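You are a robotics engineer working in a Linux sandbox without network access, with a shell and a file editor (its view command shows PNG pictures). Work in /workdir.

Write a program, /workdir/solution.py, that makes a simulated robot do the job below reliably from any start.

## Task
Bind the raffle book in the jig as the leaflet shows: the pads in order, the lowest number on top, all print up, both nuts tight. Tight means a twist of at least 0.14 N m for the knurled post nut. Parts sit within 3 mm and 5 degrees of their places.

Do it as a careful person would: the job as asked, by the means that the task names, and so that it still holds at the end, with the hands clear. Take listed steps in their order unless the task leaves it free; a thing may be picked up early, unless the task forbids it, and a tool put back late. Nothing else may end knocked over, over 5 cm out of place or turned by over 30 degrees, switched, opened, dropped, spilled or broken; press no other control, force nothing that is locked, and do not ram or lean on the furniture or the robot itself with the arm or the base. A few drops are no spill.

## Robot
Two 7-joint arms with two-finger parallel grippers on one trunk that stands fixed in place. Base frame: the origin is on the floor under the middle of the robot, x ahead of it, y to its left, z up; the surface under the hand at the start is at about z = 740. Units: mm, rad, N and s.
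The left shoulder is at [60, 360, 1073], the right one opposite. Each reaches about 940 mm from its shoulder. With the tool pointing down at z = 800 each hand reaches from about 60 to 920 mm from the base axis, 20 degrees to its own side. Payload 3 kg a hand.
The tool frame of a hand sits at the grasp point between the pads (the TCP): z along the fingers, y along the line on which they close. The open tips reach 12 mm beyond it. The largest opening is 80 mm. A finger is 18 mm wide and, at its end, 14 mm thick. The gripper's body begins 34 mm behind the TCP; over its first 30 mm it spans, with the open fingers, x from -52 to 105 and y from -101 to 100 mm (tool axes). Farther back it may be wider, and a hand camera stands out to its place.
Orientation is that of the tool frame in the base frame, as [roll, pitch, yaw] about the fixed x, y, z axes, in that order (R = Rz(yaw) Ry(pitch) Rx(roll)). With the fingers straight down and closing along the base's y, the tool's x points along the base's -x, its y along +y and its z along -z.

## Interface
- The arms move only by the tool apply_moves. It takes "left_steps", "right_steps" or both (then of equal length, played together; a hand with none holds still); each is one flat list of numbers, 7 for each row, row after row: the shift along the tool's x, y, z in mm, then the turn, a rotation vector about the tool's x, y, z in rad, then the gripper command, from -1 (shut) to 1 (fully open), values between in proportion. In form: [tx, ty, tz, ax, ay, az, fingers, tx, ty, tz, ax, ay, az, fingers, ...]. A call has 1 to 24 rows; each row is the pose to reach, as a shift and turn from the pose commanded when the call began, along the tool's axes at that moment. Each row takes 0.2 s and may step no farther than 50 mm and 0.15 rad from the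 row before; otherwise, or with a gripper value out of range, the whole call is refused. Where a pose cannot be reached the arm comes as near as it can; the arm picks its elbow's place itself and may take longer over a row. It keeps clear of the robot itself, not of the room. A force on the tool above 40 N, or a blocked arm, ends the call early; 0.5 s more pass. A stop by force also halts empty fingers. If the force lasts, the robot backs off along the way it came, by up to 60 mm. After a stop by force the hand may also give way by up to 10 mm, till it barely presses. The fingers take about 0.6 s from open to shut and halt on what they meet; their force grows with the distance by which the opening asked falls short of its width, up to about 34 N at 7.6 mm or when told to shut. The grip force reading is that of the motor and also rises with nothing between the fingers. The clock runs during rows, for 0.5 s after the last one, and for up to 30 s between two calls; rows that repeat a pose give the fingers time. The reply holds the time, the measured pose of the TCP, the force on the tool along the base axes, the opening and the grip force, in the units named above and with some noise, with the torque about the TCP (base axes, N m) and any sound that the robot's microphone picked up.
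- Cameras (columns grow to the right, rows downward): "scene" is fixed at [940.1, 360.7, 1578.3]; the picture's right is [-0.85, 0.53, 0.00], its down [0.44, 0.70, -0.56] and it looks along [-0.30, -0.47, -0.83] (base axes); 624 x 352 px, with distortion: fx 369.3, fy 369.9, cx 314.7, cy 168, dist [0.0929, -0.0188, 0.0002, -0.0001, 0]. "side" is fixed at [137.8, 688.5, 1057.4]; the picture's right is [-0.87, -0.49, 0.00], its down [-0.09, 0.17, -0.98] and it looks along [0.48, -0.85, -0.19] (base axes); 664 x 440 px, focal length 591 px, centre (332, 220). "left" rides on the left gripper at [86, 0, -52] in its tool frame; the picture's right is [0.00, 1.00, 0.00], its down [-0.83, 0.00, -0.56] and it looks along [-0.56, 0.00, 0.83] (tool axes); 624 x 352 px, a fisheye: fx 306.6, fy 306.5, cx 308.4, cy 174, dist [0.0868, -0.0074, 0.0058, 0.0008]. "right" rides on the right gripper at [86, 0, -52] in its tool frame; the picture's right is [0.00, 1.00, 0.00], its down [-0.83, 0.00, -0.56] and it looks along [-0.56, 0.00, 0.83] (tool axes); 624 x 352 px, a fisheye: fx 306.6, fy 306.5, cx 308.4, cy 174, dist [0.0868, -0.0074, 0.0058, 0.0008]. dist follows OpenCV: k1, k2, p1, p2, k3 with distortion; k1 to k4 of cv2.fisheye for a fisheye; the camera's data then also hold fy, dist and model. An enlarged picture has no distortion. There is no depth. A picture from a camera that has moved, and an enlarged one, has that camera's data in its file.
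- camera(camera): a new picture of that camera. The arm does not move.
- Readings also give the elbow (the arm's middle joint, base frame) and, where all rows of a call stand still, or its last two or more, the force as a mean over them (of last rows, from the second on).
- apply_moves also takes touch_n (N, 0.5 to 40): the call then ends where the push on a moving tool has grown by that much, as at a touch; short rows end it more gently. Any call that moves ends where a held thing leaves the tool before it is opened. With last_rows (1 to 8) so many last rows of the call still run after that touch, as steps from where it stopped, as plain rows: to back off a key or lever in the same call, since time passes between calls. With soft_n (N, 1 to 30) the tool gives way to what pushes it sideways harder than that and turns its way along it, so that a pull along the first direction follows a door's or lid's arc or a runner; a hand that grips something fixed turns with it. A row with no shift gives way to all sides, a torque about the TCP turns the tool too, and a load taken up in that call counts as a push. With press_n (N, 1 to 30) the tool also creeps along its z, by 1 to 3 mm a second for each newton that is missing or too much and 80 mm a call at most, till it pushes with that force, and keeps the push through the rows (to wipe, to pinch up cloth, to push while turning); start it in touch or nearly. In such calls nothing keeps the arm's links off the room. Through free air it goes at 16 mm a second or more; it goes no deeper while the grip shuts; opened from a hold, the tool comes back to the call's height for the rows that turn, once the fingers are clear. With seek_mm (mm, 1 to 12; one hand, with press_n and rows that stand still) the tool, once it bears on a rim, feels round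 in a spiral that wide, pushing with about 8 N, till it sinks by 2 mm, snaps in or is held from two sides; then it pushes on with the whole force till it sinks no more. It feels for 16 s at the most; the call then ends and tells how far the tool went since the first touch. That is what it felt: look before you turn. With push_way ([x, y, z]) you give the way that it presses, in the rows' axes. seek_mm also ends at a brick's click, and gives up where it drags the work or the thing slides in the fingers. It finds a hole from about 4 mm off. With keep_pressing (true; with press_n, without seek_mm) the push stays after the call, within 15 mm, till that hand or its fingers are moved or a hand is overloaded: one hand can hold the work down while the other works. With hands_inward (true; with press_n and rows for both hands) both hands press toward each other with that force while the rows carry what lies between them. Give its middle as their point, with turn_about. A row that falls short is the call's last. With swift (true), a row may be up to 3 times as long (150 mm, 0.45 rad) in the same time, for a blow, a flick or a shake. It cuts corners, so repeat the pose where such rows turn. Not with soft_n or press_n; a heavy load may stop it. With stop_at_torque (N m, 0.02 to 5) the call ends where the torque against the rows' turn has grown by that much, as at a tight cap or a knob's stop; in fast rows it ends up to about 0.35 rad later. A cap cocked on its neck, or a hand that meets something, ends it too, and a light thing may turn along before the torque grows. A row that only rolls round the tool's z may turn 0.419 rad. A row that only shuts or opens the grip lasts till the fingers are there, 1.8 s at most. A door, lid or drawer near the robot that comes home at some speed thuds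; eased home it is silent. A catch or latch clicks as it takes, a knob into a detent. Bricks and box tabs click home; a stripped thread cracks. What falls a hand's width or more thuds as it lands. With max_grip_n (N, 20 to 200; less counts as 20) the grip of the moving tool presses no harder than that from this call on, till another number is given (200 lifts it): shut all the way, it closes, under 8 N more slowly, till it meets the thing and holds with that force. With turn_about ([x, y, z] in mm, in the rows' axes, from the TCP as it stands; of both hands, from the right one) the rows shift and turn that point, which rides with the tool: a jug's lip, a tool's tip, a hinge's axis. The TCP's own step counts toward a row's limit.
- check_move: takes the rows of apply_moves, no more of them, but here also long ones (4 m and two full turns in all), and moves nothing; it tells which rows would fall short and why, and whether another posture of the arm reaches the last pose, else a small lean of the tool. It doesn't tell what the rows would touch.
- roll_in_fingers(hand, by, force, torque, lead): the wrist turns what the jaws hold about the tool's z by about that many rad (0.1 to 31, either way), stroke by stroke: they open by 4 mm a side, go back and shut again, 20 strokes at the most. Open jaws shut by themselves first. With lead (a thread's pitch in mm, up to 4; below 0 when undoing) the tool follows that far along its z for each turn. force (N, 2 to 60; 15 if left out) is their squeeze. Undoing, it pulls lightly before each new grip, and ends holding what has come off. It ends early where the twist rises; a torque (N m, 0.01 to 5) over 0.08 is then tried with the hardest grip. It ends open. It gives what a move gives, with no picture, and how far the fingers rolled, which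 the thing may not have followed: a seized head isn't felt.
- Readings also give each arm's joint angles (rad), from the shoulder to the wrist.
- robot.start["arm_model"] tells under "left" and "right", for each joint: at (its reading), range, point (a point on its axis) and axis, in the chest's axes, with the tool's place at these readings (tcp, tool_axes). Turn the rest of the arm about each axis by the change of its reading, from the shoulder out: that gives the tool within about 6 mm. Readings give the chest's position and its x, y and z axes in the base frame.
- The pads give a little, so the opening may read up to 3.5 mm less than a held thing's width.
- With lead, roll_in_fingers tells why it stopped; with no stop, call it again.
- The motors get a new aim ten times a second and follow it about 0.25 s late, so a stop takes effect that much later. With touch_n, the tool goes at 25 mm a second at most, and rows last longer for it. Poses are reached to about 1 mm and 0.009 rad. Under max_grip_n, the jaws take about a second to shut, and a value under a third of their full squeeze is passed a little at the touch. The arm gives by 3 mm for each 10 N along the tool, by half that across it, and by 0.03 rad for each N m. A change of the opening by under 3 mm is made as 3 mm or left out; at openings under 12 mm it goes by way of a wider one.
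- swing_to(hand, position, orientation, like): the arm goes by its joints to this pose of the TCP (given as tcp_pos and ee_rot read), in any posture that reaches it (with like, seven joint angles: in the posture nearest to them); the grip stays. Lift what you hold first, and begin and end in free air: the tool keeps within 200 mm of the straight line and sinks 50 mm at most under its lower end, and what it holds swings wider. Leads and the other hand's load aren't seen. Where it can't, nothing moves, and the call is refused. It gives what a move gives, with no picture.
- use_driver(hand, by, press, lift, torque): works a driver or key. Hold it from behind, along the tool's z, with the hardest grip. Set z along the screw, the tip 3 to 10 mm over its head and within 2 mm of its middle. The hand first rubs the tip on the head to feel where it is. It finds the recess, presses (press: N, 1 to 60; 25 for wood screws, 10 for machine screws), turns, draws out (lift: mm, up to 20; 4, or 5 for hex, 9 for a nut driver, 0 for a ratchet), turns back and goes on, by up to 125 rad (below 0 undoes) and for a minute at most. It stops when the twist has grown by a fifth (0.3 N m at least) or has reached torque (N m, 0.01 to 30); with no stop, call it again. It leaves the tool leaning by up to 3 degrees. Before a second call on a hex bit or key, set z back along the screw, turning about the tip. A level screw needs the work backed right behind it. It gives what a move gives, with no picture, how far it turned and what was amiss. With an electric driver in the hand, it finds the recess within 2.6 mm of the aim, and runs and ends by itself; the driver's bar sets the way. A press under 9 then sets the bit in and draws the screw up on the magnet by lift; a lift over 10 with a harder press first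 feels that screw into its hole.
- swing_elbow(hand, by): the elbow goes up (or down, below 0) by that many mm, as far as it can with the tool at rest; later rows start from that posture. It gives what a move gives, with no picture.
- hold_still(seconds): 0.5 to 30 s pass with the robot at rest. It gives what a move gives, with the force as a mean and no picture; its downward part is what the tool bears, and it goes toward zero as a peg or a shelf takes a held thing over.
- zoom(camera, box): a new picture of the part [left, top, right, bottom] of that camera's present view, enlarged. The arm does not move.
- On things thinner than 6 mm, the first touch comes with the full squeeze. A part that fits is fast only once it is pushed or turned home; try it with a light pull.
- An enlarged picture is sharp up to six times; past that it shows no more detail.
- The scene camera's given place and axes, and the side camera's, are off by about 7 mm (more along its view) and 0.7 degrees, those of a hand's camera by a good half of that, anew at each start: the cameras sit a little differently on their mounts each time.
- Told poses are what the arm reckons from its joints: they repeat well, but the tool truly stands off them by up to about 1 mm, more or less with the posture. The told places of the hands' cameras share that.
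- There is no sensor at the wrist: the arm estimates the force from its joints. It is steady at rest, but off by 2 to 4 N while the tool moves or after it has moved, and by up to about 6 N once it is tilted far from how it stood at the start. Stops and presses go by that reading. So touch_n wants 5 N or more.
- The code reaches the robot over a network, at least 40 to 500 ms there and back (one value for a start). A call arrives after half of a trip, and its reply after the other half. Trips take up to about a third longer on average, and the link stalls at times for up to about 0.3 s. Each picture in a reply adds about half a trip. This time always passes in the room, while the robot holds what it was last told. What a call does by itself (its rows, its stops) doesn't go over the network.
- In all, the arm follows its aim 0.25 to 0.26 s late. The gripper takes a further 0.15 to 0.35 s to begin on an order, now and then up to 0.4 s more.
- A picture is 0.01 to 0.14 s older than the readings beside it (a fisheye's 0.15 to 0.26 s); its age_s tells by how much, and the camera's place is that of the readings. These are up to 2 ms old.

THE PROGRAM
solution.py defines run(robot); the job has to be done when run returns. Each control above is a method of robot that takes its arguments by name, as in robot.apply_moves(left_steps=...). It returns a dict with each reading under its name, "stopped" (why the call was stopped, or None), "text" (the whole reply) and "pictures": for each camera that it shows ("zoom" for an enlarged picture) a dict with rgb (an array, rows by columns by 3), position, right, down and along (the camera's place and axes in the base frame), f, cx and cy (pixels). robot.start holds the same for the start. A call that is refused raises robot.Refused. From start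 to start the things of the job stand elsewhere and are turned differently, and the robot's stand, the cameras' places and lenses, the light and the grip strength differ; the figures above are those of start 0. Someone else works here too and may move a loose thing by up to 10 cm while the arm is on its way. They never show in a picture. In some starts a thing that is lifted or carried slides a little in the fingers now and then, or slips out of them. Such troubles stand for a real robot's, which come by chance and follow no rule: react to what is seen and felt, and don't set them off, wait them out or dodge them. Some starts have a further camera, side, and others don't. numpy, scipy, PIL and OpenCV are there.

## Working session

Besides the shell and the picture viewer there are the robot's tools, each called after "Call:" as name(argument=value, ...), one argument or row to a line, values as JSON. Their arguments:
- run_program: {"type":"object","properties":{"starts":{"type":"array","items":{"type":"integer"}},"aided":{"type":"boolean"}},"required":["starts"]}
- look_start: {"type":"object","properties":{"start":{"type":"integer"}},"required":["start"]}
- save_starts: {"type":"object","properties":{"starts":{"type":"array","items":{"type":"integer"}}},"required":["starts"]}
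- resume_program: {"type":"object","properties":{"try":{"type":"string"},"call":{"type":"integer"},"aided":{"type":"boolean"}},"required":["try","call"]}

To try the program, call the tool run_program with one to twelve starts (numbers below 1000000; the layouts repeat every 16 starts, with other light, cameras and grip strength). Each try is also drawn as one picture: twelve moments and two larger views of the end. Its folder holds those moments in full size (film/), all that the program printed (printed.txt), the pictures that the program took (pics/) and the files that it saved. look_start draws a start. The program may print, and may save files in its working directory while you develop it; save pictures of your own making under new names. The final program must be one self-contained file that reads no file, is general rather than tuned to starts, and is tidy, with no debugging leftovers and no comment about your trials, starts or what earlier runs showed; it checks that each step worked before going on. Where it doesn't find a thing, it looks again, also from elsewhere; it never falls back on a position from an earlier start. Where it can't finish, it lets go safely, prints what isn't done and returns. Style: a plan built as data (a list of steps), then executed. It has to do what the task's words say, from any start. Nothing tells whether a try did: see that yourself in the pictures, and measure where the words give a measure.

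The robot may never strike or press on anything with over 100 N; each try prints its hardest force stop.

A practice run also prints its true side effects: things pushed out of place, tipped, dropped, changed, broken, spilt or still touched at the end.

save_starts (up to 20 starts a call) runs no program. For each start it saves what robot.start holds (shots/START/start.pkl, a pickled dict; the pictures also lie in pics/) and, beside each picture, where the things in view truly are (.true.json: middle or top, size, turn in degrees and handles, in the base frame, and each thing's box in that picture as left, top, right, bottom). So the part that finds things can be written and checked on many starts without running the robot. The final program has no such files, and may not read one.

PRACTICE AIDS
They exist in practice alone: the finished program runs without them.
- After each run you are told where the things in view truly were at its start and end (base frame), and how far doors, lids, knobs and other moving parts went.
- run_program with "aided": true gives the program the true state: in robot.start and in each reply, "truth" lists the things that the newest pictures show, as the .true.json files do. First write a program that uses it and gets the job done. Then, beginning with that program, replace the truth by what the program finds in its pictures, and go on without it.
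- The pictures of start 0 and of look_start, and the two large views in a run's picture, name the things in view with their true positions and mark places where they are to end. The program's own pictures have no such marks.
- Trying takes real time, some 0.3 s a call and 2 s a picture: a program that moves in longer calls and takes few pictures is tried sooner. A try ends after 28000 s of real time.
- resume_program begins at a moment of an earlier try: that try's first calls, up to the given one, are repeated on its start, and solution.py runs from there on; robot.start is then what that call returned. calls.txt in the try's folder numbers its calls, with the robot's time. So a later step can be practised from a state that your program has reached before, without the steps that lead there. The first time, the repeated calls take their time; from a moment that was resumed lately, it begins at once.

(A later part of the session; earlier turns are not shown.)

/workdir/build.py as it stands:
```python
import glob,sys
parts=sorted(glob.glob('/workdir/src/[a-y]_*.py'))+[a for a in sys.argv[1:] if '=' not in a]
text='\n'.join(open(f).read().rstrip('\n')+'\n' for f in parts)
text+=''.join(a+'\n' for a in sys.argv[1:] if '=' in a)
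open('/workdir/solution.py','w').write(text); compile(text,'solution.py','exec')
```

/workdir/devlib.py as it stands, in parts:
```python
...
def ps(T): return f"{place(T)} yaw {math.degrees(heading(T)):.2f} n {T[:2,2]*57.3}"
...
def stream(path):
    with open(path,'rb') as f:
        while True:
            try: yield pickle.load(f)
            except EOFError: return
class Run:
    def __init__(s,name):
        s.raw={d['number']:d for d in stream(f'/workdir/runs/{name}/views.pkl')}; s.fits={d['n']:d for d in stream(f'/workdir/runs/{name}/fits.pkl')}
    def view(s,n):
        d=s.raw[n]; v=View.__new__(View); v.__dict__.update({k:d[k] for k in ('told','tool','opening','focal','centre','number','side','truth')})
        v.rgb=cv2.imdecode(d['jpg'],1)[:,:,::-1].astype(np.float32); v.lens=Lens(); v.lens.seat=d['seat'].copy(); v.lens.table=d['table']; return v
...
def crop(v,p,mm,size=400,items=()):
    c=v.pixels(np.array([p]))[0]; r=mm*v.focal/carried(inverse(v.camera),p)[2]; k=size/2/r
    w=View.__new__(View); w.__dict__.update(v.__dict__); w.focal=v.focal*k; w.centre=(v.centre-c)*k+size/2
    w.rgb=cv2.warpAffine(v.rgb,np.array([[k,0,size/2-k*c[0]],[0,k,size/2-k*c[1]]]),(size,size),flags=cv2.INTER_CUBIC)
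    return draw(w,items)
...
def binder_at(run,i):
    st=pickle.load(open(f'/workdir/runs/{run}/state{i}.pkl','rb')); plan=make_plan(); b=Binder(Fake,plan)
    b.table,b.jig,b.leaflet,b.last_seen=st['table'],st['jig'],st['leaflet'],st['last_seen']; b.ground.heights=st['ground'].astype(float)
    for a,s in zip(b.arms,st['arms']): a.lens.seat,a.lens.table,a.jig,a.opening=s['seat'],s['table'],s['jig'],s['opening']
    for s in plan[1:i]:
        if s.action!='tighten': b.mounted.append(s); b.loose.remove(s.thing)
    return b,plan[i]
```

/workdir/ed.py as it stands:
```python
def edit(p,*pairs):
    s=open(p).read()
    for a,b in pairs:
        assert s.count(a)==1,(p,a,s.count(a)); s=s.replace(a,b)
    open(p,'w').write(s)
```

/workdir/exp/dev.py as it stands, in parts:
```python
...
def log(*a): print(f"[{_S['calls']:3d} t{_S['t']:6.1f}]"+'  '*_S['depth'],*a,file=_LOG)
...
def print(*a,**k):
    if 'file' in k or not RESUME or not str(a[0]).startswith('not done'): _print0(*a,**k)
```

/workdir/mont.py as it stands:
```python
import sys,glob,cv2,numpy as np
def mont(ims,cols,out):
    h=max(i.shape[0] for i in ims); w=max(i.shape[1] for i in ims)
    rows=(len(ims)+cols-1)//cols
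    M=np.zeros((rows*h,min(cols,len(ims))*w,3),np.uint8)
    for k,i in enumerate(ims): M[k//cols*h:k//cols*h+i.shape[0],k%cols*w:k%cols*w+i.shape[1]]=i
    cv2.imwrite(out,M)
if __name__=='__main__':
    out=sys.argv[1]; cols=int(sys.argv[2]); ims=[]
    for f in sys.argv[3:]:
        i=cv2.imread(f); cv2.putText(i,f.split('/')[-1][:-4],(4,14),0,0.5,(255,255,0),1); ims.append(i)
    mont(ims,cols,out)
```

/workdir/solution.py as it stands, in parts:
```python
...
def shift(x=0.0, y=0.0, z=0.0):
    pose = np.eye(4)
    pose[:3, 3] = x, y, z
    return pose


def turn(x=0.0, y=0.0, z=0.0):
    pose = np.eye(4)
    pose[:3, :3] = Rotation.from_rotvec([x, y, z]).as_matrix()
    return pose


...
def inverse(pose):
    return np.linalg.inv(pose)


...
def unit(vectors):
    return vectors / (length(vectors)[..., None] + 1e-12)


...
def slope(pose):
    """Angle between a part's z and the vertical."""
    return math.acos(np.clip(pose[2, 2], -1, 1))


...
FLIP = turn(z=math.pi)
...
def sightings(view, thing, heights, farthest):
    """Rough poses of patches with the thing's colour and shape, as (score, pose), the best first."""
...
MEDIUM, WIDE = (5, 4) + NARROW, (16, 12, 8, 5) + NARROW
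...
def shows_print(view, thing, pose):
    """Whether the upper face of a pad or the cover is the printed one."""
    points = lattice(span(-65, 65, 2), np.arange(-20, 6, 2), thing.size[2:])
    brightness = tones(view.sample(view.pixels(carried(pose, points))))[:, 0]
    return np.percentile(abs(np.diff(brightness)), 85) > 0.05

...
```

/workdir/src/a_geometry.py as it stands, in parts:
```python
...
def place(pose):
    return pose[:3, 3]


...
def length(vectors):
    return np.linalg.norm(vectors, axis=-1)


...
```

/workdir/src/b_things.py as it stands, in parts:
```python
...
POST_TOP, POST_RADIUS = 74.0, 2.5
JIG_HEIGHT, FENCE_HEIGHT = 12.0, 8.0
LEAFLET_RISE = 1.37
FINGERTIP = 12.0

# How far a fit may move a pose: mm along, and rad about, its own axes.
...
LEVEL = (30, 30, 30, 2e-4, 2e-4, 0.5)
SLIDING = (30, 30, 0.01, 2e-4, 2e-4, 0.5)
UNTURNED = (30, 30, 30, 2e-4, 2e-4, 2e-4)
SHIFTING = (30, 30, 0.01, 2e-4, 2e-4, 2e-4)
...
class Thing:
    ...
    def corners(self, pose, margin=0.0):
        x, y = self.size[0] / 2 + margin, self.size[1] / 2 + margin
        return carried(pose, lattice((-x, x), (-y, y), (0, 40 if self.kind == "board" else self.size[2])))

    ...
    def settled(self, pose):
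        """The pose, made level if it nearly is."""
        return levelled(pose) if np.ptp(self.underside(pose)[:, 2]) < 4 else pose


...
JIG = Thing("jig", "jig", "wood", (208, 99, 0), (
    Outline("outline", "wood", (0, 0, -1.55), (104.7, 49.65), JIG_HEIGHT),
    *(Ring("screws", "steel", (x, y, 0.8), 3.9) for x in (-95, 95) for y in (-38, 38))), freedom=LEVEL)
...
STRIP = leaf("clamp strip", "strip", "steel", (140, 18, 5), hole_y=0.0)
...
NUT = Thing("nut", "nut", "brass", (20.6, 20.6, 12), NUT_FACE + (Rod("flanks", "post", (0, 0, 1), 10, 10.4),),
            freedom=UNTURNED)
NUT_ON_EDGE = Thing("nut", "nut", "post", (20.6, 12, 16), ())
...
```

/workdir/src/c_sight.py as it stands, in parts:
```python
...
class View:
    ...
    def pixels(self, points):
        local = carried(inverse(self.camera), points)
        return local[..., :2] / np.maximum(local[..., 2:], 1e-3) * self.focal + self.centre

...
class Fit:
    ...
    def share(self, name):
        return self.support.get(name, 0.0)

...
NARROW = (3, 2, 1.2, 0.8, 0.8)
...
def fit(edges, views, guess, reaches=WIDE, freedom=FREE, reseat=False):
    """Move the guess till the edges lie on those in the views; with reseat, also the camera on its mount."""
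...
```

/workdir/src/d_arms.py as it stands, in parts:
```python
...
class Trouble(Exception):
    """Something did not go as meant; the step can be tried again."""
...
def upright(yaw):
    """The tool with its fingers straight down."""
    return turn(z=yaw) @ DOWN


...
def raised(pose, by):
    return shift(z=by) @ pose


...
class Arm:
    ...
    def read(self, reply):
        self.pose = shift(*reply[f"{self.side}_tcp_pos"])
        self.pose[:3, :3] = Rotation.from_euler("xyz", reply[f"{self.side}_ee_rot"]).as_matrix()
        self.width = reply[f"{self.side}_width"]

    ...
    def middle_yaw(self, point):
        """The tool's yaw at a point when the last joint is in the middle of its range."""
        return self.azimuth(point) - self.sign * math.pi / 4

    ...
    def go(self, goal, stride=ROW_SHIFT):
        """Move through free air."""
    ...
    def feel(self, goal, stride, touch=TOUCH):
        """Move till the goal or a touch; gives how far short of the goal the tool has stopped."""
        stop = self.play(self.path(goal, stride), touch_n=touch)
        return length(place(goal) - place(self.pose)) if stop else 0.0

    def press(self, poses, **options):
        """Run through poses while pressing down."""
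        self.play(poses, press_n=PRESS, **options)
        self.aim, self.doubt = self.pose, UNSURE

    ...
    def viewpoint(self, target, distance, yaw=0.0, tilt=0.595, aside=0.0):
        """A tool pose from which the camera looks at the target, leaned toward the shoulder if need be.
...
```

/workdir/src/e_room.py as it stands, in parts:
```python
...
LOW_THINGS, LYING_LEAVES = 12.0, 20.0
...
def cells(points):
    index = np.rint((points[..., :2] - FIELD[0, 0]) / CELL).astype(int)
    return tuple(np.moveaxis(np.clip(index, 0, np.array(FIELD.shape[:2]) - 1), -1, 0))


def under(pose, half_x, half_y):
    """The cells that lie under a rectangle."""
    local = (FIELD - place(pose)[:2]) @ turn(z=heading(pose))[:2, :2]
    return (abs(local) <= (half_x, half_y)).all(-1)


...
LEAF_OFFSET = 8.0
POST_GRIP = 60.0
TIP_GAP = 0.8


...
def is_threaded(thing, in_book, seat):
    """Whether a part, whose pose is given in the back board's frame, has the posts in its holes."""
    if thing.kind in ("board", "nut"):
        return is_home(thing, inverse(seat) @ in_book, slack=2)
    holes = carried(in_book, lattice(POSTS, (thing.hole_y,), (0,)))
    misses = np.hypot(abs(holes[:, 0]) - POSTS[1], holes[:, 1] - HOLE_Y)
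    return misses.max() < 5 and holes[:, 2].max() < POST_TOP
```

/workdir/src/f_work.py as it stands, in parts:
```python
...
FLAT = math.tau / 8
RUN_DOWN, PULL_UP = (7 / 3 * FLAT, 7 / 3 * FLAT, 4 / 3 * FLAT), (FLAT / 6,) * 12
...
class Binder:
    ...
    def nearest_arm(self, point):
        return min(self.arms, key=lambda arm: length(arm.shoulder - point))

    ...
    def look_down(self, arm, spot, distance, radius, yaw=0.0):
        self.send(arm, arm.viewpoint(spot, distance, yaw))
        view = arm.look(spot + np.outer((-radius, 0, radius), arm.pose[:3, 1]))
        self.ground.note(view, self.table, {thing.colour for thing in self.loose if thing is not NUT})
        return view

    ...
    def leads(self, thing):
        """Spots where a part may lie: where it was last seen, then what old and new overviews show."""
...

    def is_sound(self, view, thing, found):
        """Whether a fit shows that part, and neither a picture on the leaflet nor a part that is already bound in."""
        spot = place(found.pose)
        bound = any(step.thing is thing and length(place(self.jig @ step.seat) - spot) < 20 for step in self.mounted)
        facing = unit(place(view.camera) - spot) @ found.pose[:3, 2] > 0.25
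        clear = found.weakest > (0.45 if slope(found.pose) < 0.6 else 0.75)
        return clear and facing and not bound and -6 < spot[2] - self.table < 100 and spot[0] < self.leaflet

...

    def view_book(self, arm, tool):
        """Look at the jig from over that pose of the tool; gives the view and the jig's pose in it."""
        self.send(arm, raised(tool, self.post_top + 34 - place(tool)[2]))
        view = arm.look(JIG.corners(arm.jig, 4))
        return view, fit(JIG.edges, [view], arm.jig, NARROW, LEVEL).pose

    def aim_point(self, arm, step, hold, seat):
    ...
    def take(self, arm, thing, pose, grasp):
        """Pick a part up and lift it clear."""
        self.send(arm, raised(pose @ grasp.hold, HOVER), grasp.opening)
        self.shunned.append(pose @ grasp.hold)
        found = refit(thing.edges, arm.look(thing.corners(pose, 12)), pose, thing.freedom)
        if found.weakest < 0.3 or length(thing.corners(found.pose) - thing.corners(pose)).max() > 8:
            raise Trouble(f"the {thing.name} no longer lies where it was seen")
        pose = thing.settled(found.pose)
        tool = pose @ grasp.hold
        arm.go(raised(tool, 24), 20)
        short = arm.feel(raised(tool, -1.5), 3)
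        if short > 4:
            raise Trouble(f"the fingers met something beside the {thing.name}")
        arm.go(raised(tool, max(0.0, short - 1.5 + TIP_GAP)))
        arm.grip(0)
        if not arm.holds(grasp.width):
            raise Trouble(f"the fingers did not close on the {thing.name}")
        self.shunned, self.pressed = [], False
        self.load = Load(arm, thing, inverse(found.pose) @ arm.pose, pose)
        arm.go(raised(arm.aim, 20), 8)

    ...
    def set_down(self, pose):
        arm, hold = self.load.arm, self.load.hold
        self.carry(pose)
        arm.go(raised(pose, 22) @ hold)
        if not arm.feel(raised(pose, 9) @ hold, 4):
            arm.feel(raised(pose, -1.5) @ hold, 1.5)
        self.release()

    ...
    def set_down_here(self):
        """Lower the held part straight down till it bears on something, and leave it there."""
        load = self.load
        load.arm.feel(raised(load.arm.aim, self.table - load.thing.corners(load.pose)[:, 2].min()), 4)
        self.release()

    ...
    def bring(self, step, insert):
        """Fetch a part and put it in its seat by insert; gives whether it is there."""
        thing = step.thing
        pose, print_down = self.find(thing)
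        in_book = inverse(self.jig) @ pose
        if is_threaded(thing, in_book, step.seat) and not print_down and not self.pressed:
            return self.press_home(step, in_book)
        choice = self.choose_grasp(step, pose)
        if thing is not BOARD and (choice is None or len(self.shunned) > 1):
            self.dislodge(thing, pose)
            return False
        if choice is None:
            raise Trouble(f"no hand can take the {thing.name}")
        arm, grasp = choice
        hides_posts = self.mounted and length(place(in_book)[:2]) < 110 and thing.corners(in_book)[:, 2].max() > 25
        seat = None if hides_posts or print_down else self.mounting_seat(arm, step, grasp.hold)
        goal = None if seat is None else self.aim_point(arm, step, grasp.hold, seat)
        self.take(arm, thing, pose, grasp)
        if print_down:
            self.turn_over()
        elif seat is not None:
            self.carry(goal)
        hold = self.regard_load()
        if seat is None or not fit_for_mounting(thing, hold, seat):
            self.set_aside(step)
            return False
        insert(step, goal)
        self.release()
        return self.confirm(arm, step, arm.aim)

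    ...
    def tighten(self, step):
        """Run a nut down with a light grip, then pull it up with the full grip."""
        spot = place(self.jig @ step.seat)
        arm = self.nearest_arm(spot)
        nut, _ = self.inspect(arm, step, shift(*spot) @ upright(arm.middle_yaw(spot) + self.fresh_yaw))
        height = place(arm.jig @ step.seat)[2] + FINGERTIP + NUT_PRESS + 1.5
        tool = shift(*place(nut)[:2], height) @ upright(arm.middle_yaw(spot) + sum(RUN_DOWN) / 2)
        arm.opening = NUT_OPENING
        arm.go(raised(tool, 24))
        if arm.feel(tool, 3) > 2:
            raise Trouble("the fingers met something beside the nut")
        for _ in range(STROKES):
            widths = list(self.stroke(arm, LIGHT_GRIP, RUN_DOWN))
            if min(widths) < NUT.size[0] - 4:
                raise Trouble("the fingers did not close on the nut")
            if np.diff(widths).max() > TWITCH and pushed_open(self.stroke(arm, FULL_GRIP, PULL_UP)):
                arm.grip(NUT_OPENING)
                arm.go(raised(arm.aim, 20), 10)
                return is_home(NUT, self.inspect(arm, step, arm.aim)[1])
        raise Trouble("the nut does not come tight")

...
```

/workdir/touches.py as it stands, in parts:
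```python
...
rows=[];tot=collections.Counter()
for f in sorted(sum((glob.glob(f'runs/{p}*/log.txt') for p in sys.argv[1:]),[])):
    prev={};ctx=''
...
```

```bash
cd /workdir && cat > t31.py <<'E'
from devlib import *
import sys,glob
for f in sorted(sum((glob.glob(f'runs/{p}*/log.txt') for p in sys.argv[1:]),[])):
    name=f.split('/')[1]; R=None
    for x in stream(f.replace('log.txt','fits.pkl')):
        if x['edges'][0][1]['colour']=='wood' and len(x['views'])==1 and length(place(x['pose'])-place(x['guess']))>1.25:
            R=R or Run(name); v=R.view(x['views'][0]); g=x['guess']
            out=[f"{name} v{v.number}{v.side[0]} guess {place(g)}"]
            for reaches,fr in ((NARROW,LEVEL),((1.2,0.8,0.8),LEVEL),((2,1.2,.8,.8),(0.2,0.2,0.2,2e-4,2e-4,0.003))):
                r=fit(JIG.edges,[v],g,reaches,fr); out.append(f"{(place(r.pose)-place(g)).round(1)} {r.share('outline'):.2f} {r.share('screws'):.2f}")
            print(' | '.join(out))
E
python t31.py 021 036
```

```text
021_start103 v78r guess [ 604.85 -119.86  752.53] | [-0.2 -0.9  1.2] 0.37 0.31 | [-0.3 -0.7  1. ] 0.38 0.31 | [-0.4  0.   0.1] 0.38 0.31
021_start103 v82r guess [ 604.85 -119.86  752.53] | [-1.1  3.8 -4.3] 0.38 0.33 | [-0.9  2.7 -3. ] 0.39 0.33 | [-0.4  0.2  0.2] 0.38 0.29
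021_start104 v73r guess [605.18 -70.55 752.67] | [ 0.4 -1.3 -0.2] 0.60 0.66 | [ 0.4 -1.3 -0.2] 0.61 0.64 | [ 0.4 -1.3 -0.2] 0.60 0.64
021_start104 v81l guess [604.87 -71.01 751.32] | [ 0.3 -1.1  1.7] 0.82 0.48 | [0.3 1.1 1.8] 0.79 0.08 | [ 0.2 -1.1  1.5] 0.81 0.48
021_start104 v85l guess [604.87 -71.01 751.32] | [ 0.5 -1.   1.3] 0.62 0.58 | [ 0.5 -0.9  1.3] 0.61 0.52 | [ 0.5 -1.   1.1] 0.61 0.52
021_start104 v86r guess [605.18 -70.55 752.67] | [ 0.4  3.2 -0.4] 0.86 0.06 | [ 0.4  0.1 -0.4] 0.82 0.06 | [ 0.4  0.  -0.4] 0.82 0.08
021_start104 v89l guess [604.87 -71.01 751.32] | [-0.1 -1.2  1.4] 0.58 0.58 | [-0.1 -1.2  1.4] 0.58 0.56 | [-0.  -1.   0.9] 0.56 0.53
021_start104 v93l guess [604.87 -71.01 751.32] | [-0.1 -1.1  1.7] 0.56 0.58 | [-0.1 -1.1  1.7] 0.56 0.58 | [ 0.  -0.5  0.2] 0.49 0.31
021_start110 v96r guess [604.11 -70.32 751.86] | [ 0.2 -1.4  0.1] 0.61 0.69 | [ 0.2 -1.4  0.1] 0.61 0.70 | [ 0.2 -1.3  0. ] 0.61 0.70
021_start110 v102r guess [604.11 -70.32 751.86] | [ 0.7 -1.2  0.2] 0.61 0.66 | [ 0.7 -1.2  0.3] 0.61 0.66 | [ 0.7 -1.1  0.2] 0.61 0.69
021_start110 v104r guess [604.11 -70.32 751.86] | [ 0.3 -1.1 -0.7] 0.49 0.44 | [ 0.3 -1.1 -0.7] 0.49 0.44 | [ 0.3 -1.  -0.6] 0.49 0.44
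036_start114 v85r guess [ 605.18 -120.27  752.15] | [-0.7 -1.1  0. ] 0.84 0.59 | [-0.7 -1.1  0. ] 0.84 0.59 | [-0.7 -1.  -0. ] 0.84 0.58
036_start117 v82r guess [605.11 -20.27 752.69] | [-1.6 -4.7  5.9] 0.42 0.31 | [-1.7 -4.8  6. ] 0.42 0.31 | [-0.3  0.1  0.1] 0.44 0.34
036_start117 v91r guess [605.11 -20.27 752.69] | [-0.6  3.   2.5] 0.41 0.00 | [ 0.  -0.2 -0.1] 0.33 0.00 | [0. 0. 0.] 0.32 0.00
036_start117 v95r guess [605.11 -20.27 752.69] | [ 1.1 10.8 -6. ] 0.80 0.00 | [-0.8  3.   2.6] 0.42 0.00 | [-0.1  0.  -0. ] 0.32 0.00
036_start119 v80r guess [ 604.71 -120.36  752.28] | [-1.1  4.3 -4.9] 0.37 0.33 | [-1.1  4.2 -4.8] 0.37 0.33 | [-0.2  0.2  0.2] 0.38 0.33
036_start120 v90r guess [605.15 -69.95 752.57] | [ 1.  -0.3  1. ] 0.63 0.45 | [ 0.7 -0.2  0.5] 0.47 0.64 | [ 0.8 -0.2  0.5] 0.59 0.59
036_start122 v99r guess [604.82 -20.16 751.9 ] | [1.1 0.  0.8] 0.61 0.69 | [1.1 0.  0.8] 0.61 0.69 | [1.1 0.  0.7] 0.61 0.70
```

```bash
cd /workdir && python - <<'E'
from ed import edit
edit('src/b_things.py',
('''UNTURNED = (''','''STEADY = (0.2, 0.2, 0.2, 2e-4, 2e-4, 0.003)
UNTURNED = ('''),
('''FINGERTIP = 12.0
''','''FINGERTIP, TIP_GAP = 12.0, 0.8
'''),
('''JIG_HEIGHT, FENCE_HEIGHT = 12.0, 8.0''','''JIG_HEIGHT, FENCE_HEIGHT, BOOK_HEIGHT = 12.0, 8.0, 56.0'''))
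edit('src/d_arms.py',
('''    def press(self, poses, **options):''','''    def alight(self, goal):
        """Feel down to a pose and rest just clear of whatever is touched; gives how far over the pose that is."""
        if not self.feel(raised(goal, 3), 3):
            self.feel(raised(goal, -1.5), 1.0)
        short = max(0.0, place(self.pose)[2] + TIP_GAP - place(goal)[2])
        self.go(raised(goal, short))
        return short

    def press(self, poses, **options):'''))
edit('src/e_room.py',
('''POST_GRIP = 60.0
TIP_GAP = 0.8
''','''POST_GRIP = 60.0
'''),
('''    return misses.max() < 5 and holes[:, 2].max() < POST_TOP''',
 '''    return misses.max() < 5 and seat[2, 3] - 6 < holes[:, 2].max() < POST_TOP'''))
s=open('src/f_work.py').read()
a=s.index('    def is_sound('); b=s.index('    def view_book(')
s=s[:a]+'''    def is_bound(self, thing, spot):
        """Whether a part of that kind is already mounted at that spot."""
        return any(step.thing is thing and length(place(self.jig @ step.seat) - spot) < 20 for step in self.mounted)

    def is_on_posts(self, step, found):
        """Whether a fit shows the part threaded on the posts, which then hide its holes."""
        return found.share("outline") > 0.8 and is_threaded(step.thing, inverse(self.jig) @ found.pose, step.seat)

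    def is_sound(self, view, step, found):
        """Whether a fit shows the part, and neither a picture on the leaflet nor a part that is already bound in."""
        spot = place(found.pose)
        facing = unit(place(view.camera) - spot) @ found.pose[:3, 2] > 0.25
        clear = found.weakest > (0.45 if slope(found.pose) < 0.6 else 0.75) or self.is_on_posts(step, found)
        in_range = -6 < spot[2] - self.table < 100 and spot[0] < self.leaflet
        return clear and facing and in_range and not self.is_bound(step.thing, spot)

    def identify(self, view, step):
        """The pose of a step's part in a view from above, or None; a part that is on the posts goes first."""
        thing = step.thing
        heights = [self.table + thing.size[2] + lift for lift in (0, LOW_THINGS, 35, 60, 85)]
        roughs = [self.jig @ step.seat] + [rough for _, rough in sightings(view, thing, heights, self.leaflet)[:8]]
        rolls = (0,) if thing is NUT else (0, 0.9, -0.9)
        flips = [shift()] if thing in (NUT, STRIP) else [shift(), FLIP]
        fits = []
        for roll, rough in itertools.product(rolls, roughs):
            tried = [fit(thing.edges, [view], rough @ turn(x=roll) @ flip, WIDE, thing.freedom) for flip in flips]
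            fits += [found for found in tried if self.is_sound(view, step, found)]
            if any(found.weakest > 0.75 for found in fits):
                break
        fits.sort(key=lambda found: (self.is_on_posts(step, found), found.merit), reverse=True)
        poses = [found.pose for found in fits]
        if thing is NUT and all(found.weakest < 0.55 for found in fits):
            poses = self.nuts_on_edge(view) + poses
        return poses[0] if poses else None

    def nuts_on_edge(self, view):
        """The poses of nuts that stand on their knurl, on the table or the book, each facing away from the jig."""
        areas = (self.table, ~under(self.jig, 104, 50)), (place(self.jig)[2] + BOOK_HEIGHT, under(self.jig, 76, 28))
        poses = []
        for floor, area in areas:
            for score, patch in sightings(view, NUT_ON_EDGE, [floor + NUT_ON_EDGE.size[2]], self.leaflet):
                if score > 0.88 and area[cells(place(patch))] and not self.is_bound(NUT, place(patch)):
                    side = math.copysign(1, patch[:3, 1] @ (place(self.jig) - place(patch)))
                    poses.append(patch @ shift(0, side * NUT.size[2] / 2, NUT.size[0] / 2) @ turn(x=side * math.pi / 2))
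        return poses

    def find(self, step):
        """The pose of a step's part, taking its upper face for its top, and whether that face is the wrong one."""
        thing = step.thing
        for spot in self.leads(thing):
            spot = np.array([*spot[:2], self.table + 15])
            arm = self.nearest_arm(spot)
            if arm.viewpoint(spot, 270, self.fresh_yaw) is None:
                continue
            view = self.look_down(arm, spot, 270, 175, self.fresh_yaw)
            pose = self.identify(view, step)
            if pose is not None:
                self.last_seen[thing.name] = place(pose)
                return thing.settled(pose), thing.kind in ("pad", "cover") and not shows_print(view, thing, pose)
        raise Trouble(f"the {thing.name} is nowhere to be seen")

'''+s[b:]
open('src/f_work.py','w').write(s)
edit('src/f_work.py',
('''        return view, fit(JIG.edges, [view], arm.jig, NARROW, LEVEL).pose
''','''        jig = fit(JIG.edges, [view], arm.jig, NARROW[1:], STEADY).pose
        return view, jig if length(place(jig) - place(arm.jig)) < 2.5 else arm.jig
'''),
('''self.find(thing)
        in_book''','''self.find(step)
        in_book'''),
('''        short = arm.feel(raised(tool, -1.5), 3)
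        if short > 4:
            raise Trouble(f"the fingers met something beside the {thing.name}")
        arm.go(raised(tool, max(0.0, short - 1.5 + TIP_GAP)))
''','''        if arm.alight(tool) > 3.5:
            raise Trouble(f"the fingers met something beside the {thing.name}")
'''),
('''        if not arm.feel(raised(pose, 9) @ hold, 4):
            arm.feel(raised(pose, -1.5) @ hold, 1.5)
''','''        arm.alight(pose @ hold)
'''),
('''        load.arm.feel(raised(load.arm.aim, self.table - load.thing.corners(load.pose)[:, 2].min()), 4)
''','''        load.arm.alight(raised(load.arm.aim, self.table - load.thing.corners(load.pose)[:, 2].min()))
'''),
('''        tool = shift(*place(nut)[:2], height) @ upright(arm.middle_yaw(spot) + sum(RUN_DOWN) / 2)
''','''        yaw = arm.middle_yaw(spot) + sum(RUN_DOWN) / 2 - self.setbacks % 4 * FLAT
        tool = shift(*place(nut)[:2], height) @ upright(yaw)
'''))
E
python build.py && awk 'length>120{print FILENAME": "FNR": "length}' solution.py
cat > t32.py <<'E'
# re-run identify on all logged find views and compare with what was found then
from devlib import *
import sys,glob,re
for f in sorted(sum((glob.glob(f'runs/{p}*/log.txt') for p in sys.argv[1:]),[])):
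    name=f.split('/')[1]; R=Run(name); step=None; infind=None; n_same=0; t0=time.time()
    bycall={d['call']:n for n,d in R.raw.items()}
    for l in open(f):
        m=re.match(r'\[ *(\d+) t *[\d.]+\] *(.*)',l)
        if not m: continue
        c,s=int(m[1]),m[2]
        if s.startswith('==== STEP'): step=int(s.split()[2])
        if s.startswith('find '): infind=c
        if infind is not None and (s.startswith('=> find') or 'nowhere' in s):
            b,st=binder_at(name,step); old=np.array(list(map(float,re.search(r'\[(.*?)\]',s)[1].split()))) if s.startswith('=>') else None
            for cc in range(infind+1,c+1):
                if cc in bycall:
                    v=R.view(bycall[cc])
                    if place(v.camera)[2]>1100: continue
                    p=b.identify(v,st); was=old if cc==c else None
                    if (p is None)!=(was is None) or (p is not None and length(place(p)-was)>2.5):
                        print(name,st.title,'v',v.number,'was',was,'now',None if p is None else ps(p))
                    else: n_same+=1
            infind=None
    print(name,'same',n_same,f'{time.time()-t0:.0f}s',flush=True)
E
nproc; (python t32.py 036_start11 > /tmp/a.txt &  python t32.py 036_start12 029 > /tmp/b.txt & python t32.py 021 > /tmp/c.txt & wait); cat /tmp/a.txt /tmp/b.txt /tmp/c.txt | cut -c1-200
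```

```text
2
036_start112 thread the cover on the posts v 69 was None now [ 604.69 -120.95  803.13] yaw -89.71 n [ 0.08 -0.97]
036_start112 thread the cover on the posts v 70 was None now [ 635.48 -138.52  751.38] yaw -83.50 n [-12.41 -12.96]
036_start112 thread the cover on the posts v 73 was None now [ 604.72 -120.67  803.58] yaw -89.76 n [ 0.12 -0.15]
036_start112 thread the cover on the posts v 74 was None now [ 604.66 -121.09  803.41] yaw -89.75 n [-0.03 -0.93]
036_start112 thread the cover on the posts v 76 was None now [ 604.62 -120.52  803.18] yaw -89.78 n [0.27 0.01]
036_start112 thread the cover on the posts v 78 was None now [ 604.71 -120.93  803.07] yaw -89.72 n [-0.18 -1.11]
036_start112 thread the cover on the posts v 79 was None now [ 604.94 -120.75  802.34] yaw -89.78 n [0.01 0.39]
036_start112 thread the cover on the posts v 81 was None now [ 604.39 -120.49  803.1 ] yaw -89.78 n [-0.03  0.03]
036_start112 thread the cover on the posts v 84 was None now [ 604.4  -120.78  803.62] yaw -89.80 n [-0.31 -0.69]
036_start112 thread the cover on the posts v 85 was None now [ 604.5  -120.67  803.24] yaw -89.78 n [-0.   -0.15]
036_start112 thread the cover on the posts v 87 was None now [ 604.7  -120.51  803.2 ] yaw -89.79 n [-0.09 -0.36]
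036_start112 thread the cover on the posts v 89 was None now [ 604.44 -120.66  803.35] yaw -89.83 n [ 0.36 -0.22]
036_start112 thread the cover on the posts v 90 was None now [ 604.61 -120.55  802.96] yaw -89.75 n [ 0.15 -0.23]
036_start112 thread the cover on the posts v 92 was None now [ 604.99 -120.35  803.6 ] yaw -89.68 n [0.16 0.22]
036_start112 thread the cover on the posts v 93 was None now [ 604.45 -120.69  803.51] yaw -89.74 n [ 0.11 -0.03]
036_start112 thread the cover on the posts v 95 was None now [ 604.83 -120.37  803.62] yaw -89.69 n [ 0.24 -0.16]
036_start112 thread the cover on the posts v 96 was None now [ 605.01 -120.32  803.86] yaw -89.65 n [0.42 0.35]
036_start112 thread the cover on the posts v 97 was None now [ 604.96 -120.62  803.83] yaw -89.64 n [ 0.22 -0.25]
036_start112 thread the cover on the posts v 98 was None now [ 604.86 -120.86  803.8 ] yaw -89.66 n [0.03 0.17]
036_start112 thread the cover on the posts v 100 was None now [ 604.79 -120.51  803.97] yaw -89.67 n [ 0.33 -0.3 ]
036_start112 thread the cover on the posts v 101 was None now [ 605.05 -120.49  803.35] yaw -89.71 n [0.17 0.22]
036_start112 thread the cover on the posts v 103 was None now [ 604.98 -120.75  803.59] yaw -89.59 n [-0.03 -1.24]
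036_start112 thread the cover on the posts v 105 was None now [ 604.91 -120.32  803.86] yaw -89.69 n [-0.13 -0.51]
036_start112 thread the cover on the posts v 106 was None now [ 605.09 -120.69  803.88] yaw -89.80 n [ 0.2  -0.51]
036_start112 thread the cover on the posts v 108 was None now [ 604.97 -120.03  803.86] yaw -89.63 n [0.22 0.28]
036_start112 thread the cover on the posts v 111 was None now [ 604.8  -120.51  803.74] yaw -89.45 n [-0.05  0.63]
036_start112 thread the cover on the posts v 112 was None now [ 605.05 -120.1   803.88] yaw -89.66 n [ 0.25 -0.14]
036_start112 thread the cover on the posts v 114 was None now [ 605.   -120.42  803.58] yaw -89.79 n [ 0.15 -0.35]
036_start112 thread the cover on the posts v 116 was None now [ 605.05 -120.56  803.83] yaw -89.72 n [ 0.45 -0.35]
036_start112 same 16 138s
036_start113 same 13 11s
036_start114 same 13 10s
036_start115 same 13 11s
036_start116 same 15 17s
036_start117 put a nut on the right post v 145 was None now [592.   -10.   818.99] yaw 0.00 n [ 0.  57.3]
036_start117 put a nut on the right post v 161 was None now [592.   -10.   818.99] yaw 0.00 n [ 0.  57.3]
036_start117 put a nut on the right post v 171 was None now [592.   -10.   818.99] yaw 0.00 n [ 0.  57.3]
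036_start117 put a nut on the right post v 172 was [591.51  -7.29 812.28] now None
036_start117 same 57 52s
036_start118 same 16 24s
036_start119 put a nut on the left post v 81 was [ 707.   -207.4   739.51] now [622.89 -70.57 816.87] yaw -90.01 n [ 0.05 -0.03]
036_start119 same 24 14s
029_start109 put a nut on the left post v 17 was [448.27 -65.5  738.24] now [623.03 -62.47 816.99] yaw -90.27 n [0.03 0.07]
029_start109 same 22 12s
036_start120 same 12 16s
036_start121 same 15 19s
036_start122 same 15 18s
036_start123 same 15 18s
021_start100 same 14 19s
021_start101 thread the cover on the posts v 69 was None now [604.06 -19.71 817.39] yaw -88.85 n [-25.89  -0.18]
021_start101 thread the cover on the posts v 70 was None now [604.   -18.78 815.76] yaw -88.79 n [-25.9   -0.04]
021_start101 same 25 53s
021_start102 same 14 20s
021_start103 same 15 11s
021_start104 same 14 12s
021_start105 same 13 16s
021_start106 put a nut on the left post v 76 was [814.4   26.28 743.01] now [706.49  43.97 743.27] yaw 0.00 n [-0.  0.]
021_start106 put a nut on the right post v 90 was [460.27 -18.8  740.15] now [620.68 -77.27 817.43] yaw -89.83 n [ 0.01 -0.04]
021_start106 same 12 15s
021_start107 same 18 16s
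021_start108 same 13 11s
021_start109 put a nut on the left post v 77 was [ 825.77 -150.17  739.66] now [743.42 -30.02 738.89] yaw -0.00 n [ 0. -0.]
021_start109 same 13 12s
021_start110 same 17 22s
021_start111 put a nut on the right post v 82 was None now [ 820.09 -271.04  750.73] yaw 100.00 n [56.43  9.95]
021_start111 same 13 15s
```

```bash
cd /workdir && python - <<'E'
from devlib import *
ims=[]
for name,n,p,i in (('021_start111',82,(820,-271,750),12),('021_start106',90,(621,-75,822),12),('029_start109',17,(623,-65,822),10),('036_start117',172,(592,-8,819),12)):
    R=Run(name); v=R.view(n); b,st=binder_at(name,i)
    print(name,n,[(round(s,2),place(q).round()) for s,q in sightings(v,NUT_ON_EDGE,[p[2]+6],b.leaflet)])
    r=fit(NUT.edges,[v],b.jig@st.seat,WIDE,UNTURNED); print('  seat',ps(r.pose),r.support)
    r=fit(NUT.edges,[v],shift(*p)@shift(z=-10),WIDE,UNTURNED); print('  here',ps(r.pose),r.support, v.pixels(np.array([p],float)),v.rgb.shape)
    im=crop(v,np.array(p,float),45,400); cv2.putText(im,f"{name[4:]} v{n}",(5,20),0,.6,(0,255,255),2); ims.append(im)
mont(ims,4,'v/a.png')
E
python lg.py 021_start111 1 | grep -A12 "STEP 12" | cut -c1-170
```

```text
021_start111 82 [(0.91, array([ 826., -270.,  740.])), (0.62, array([ 580., -224.,  740.])), (0.61, array([ 614., -108.,  740.]))]
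  seat [ 630.59 -202.46  846.8 ] yaw -89.99 n [ 0.02 -0.01] {'outline': 0.275, 'holes': 0.0625, 'flanks': 0.42857142857142855}
  here [ 826.73 -266.68  736.62] yaw 0.00 n [-0.  0.] {'outline': 0.3, 'holes': 0.1875, 'flanks': 0.07142857142857142} [[ 71.94 433.54]] (624, 624, 3)
021_start106 90 [(0.51, array([460., -20., 812.])), (0.41, array([606.,  22., 812.])), (0.4, array([ 420., -172.,  812.]))]
  seat [620.68 -77.27 817.43] yaw -89.83 n [ 0.01 -0.04] {'flanks': 1.0}
  here [620.59 -77.14 805.11] yaw -0.00 n [-0. -0.] {'outline': 0.2857142857142857, 'flanks': 0.8571428571428571} [[ -6.83 493.9 ]] (624, 624, 3)
029_start109 17 [(0.79, array([510., -60., 812.])), (0.65, array([448., -66., 812.])), (0.39, array([ 528., -162.,  812.]))]
  seat [623.03 -62.47 816.99] yaw -90.27 n [0.03 0.07] {'flanks': 1.0}
  here [615.48 -62.53 813.04] yaw 0.00 n [-0. -0.] {'outline': 0.23529411764705882, 'holes': 0.0, 'flanks': 0.2857142857142857} [[ 77.37 628.78]] (624, 624, 3)
036_start117 172 [(0.81, array([622.,  30., 809.])), (0.77, array([592.,  -4., 809.])), (0.41, array([726., 108., 809.]))]
  seat [617.16 -82.98 765.71] yaw -89.91 n [0.01 0.02] {'outline': 0.275, 'holes': 0.0625, 'flanks': 1.0}
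  here [591.51  -7.34 812.01] yaw 0.00 n [0. 0.] {'outline': 0.45, 'holes': 0.5625} [[362.7  326.45]] (624, 624, 3)
408 ==== STEP 12 put a nut on the right post leaflet 882.0 table 740.4348954355432
411 fit#96 v82 brass [623. -121.78 812.75] yaw 0.00 n [0. -0.] {outline: 0.9, holes: 0.56, flanks: 0.79}
411 fit#97 v82 brass [623. -121.78 812.74] yaw 0.00 n [0. -0.] {outline: 0.9, holes: 0.56, flanks: 0.79}
411 fit#98 v82 brass [623. -121.78 812.71] yaw 0.00 n [0. -0.] {outline: 0.9, holes: 0.56, flanks: 0.79}
411 fit#99 v82 brass [623. -121.78 812.76] yaw 0.00 n [0. -0.] {outline: 0.9, holes: 0.56, flanks: 0.79}
411 fit#100 v82 brass [622.99 -121.78 812.71] yaw 0.00 n [0. -0.] {outline: 0.9, holes: 0.56, flanks: 0.79}
411 fit#101 v82 brass [832.6 -271.04 743.33] yaw -0.00 n [-0. -0.] {outline: 0.6, holes: 0.75, flanks: 0.36}
413 fit#102 v83 brass [832.96 -272.38 742.7 ] yaw -0.00 n [-0. -0.] {outline: 1.0, holes: 1.0, flanks: 0.79}
413 => find [832.96 -272.38 742.7 ] yaw -0.00 n [0. 0.]
413 => choose_grasp right [-0. -0. 13.5] lean [0. -0. 0.] yaw 30 cost 0.0 open 34.6
416 fit#103 v84 wood [604.91 -170.85 752.14] yaw -89.97 n [0.02 -0.02] {outline: 0.62, screws: 0.59}
416 fit#104 v84 post [604.43 -171.69 752.13] yaw -89.97 n [0.02 -0.02] {posts: 1.0, tips: 1.0}
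416 => aim_point [621.98 -221.7 817.12] yaw 45.03 n [0.02 -0.02]
```

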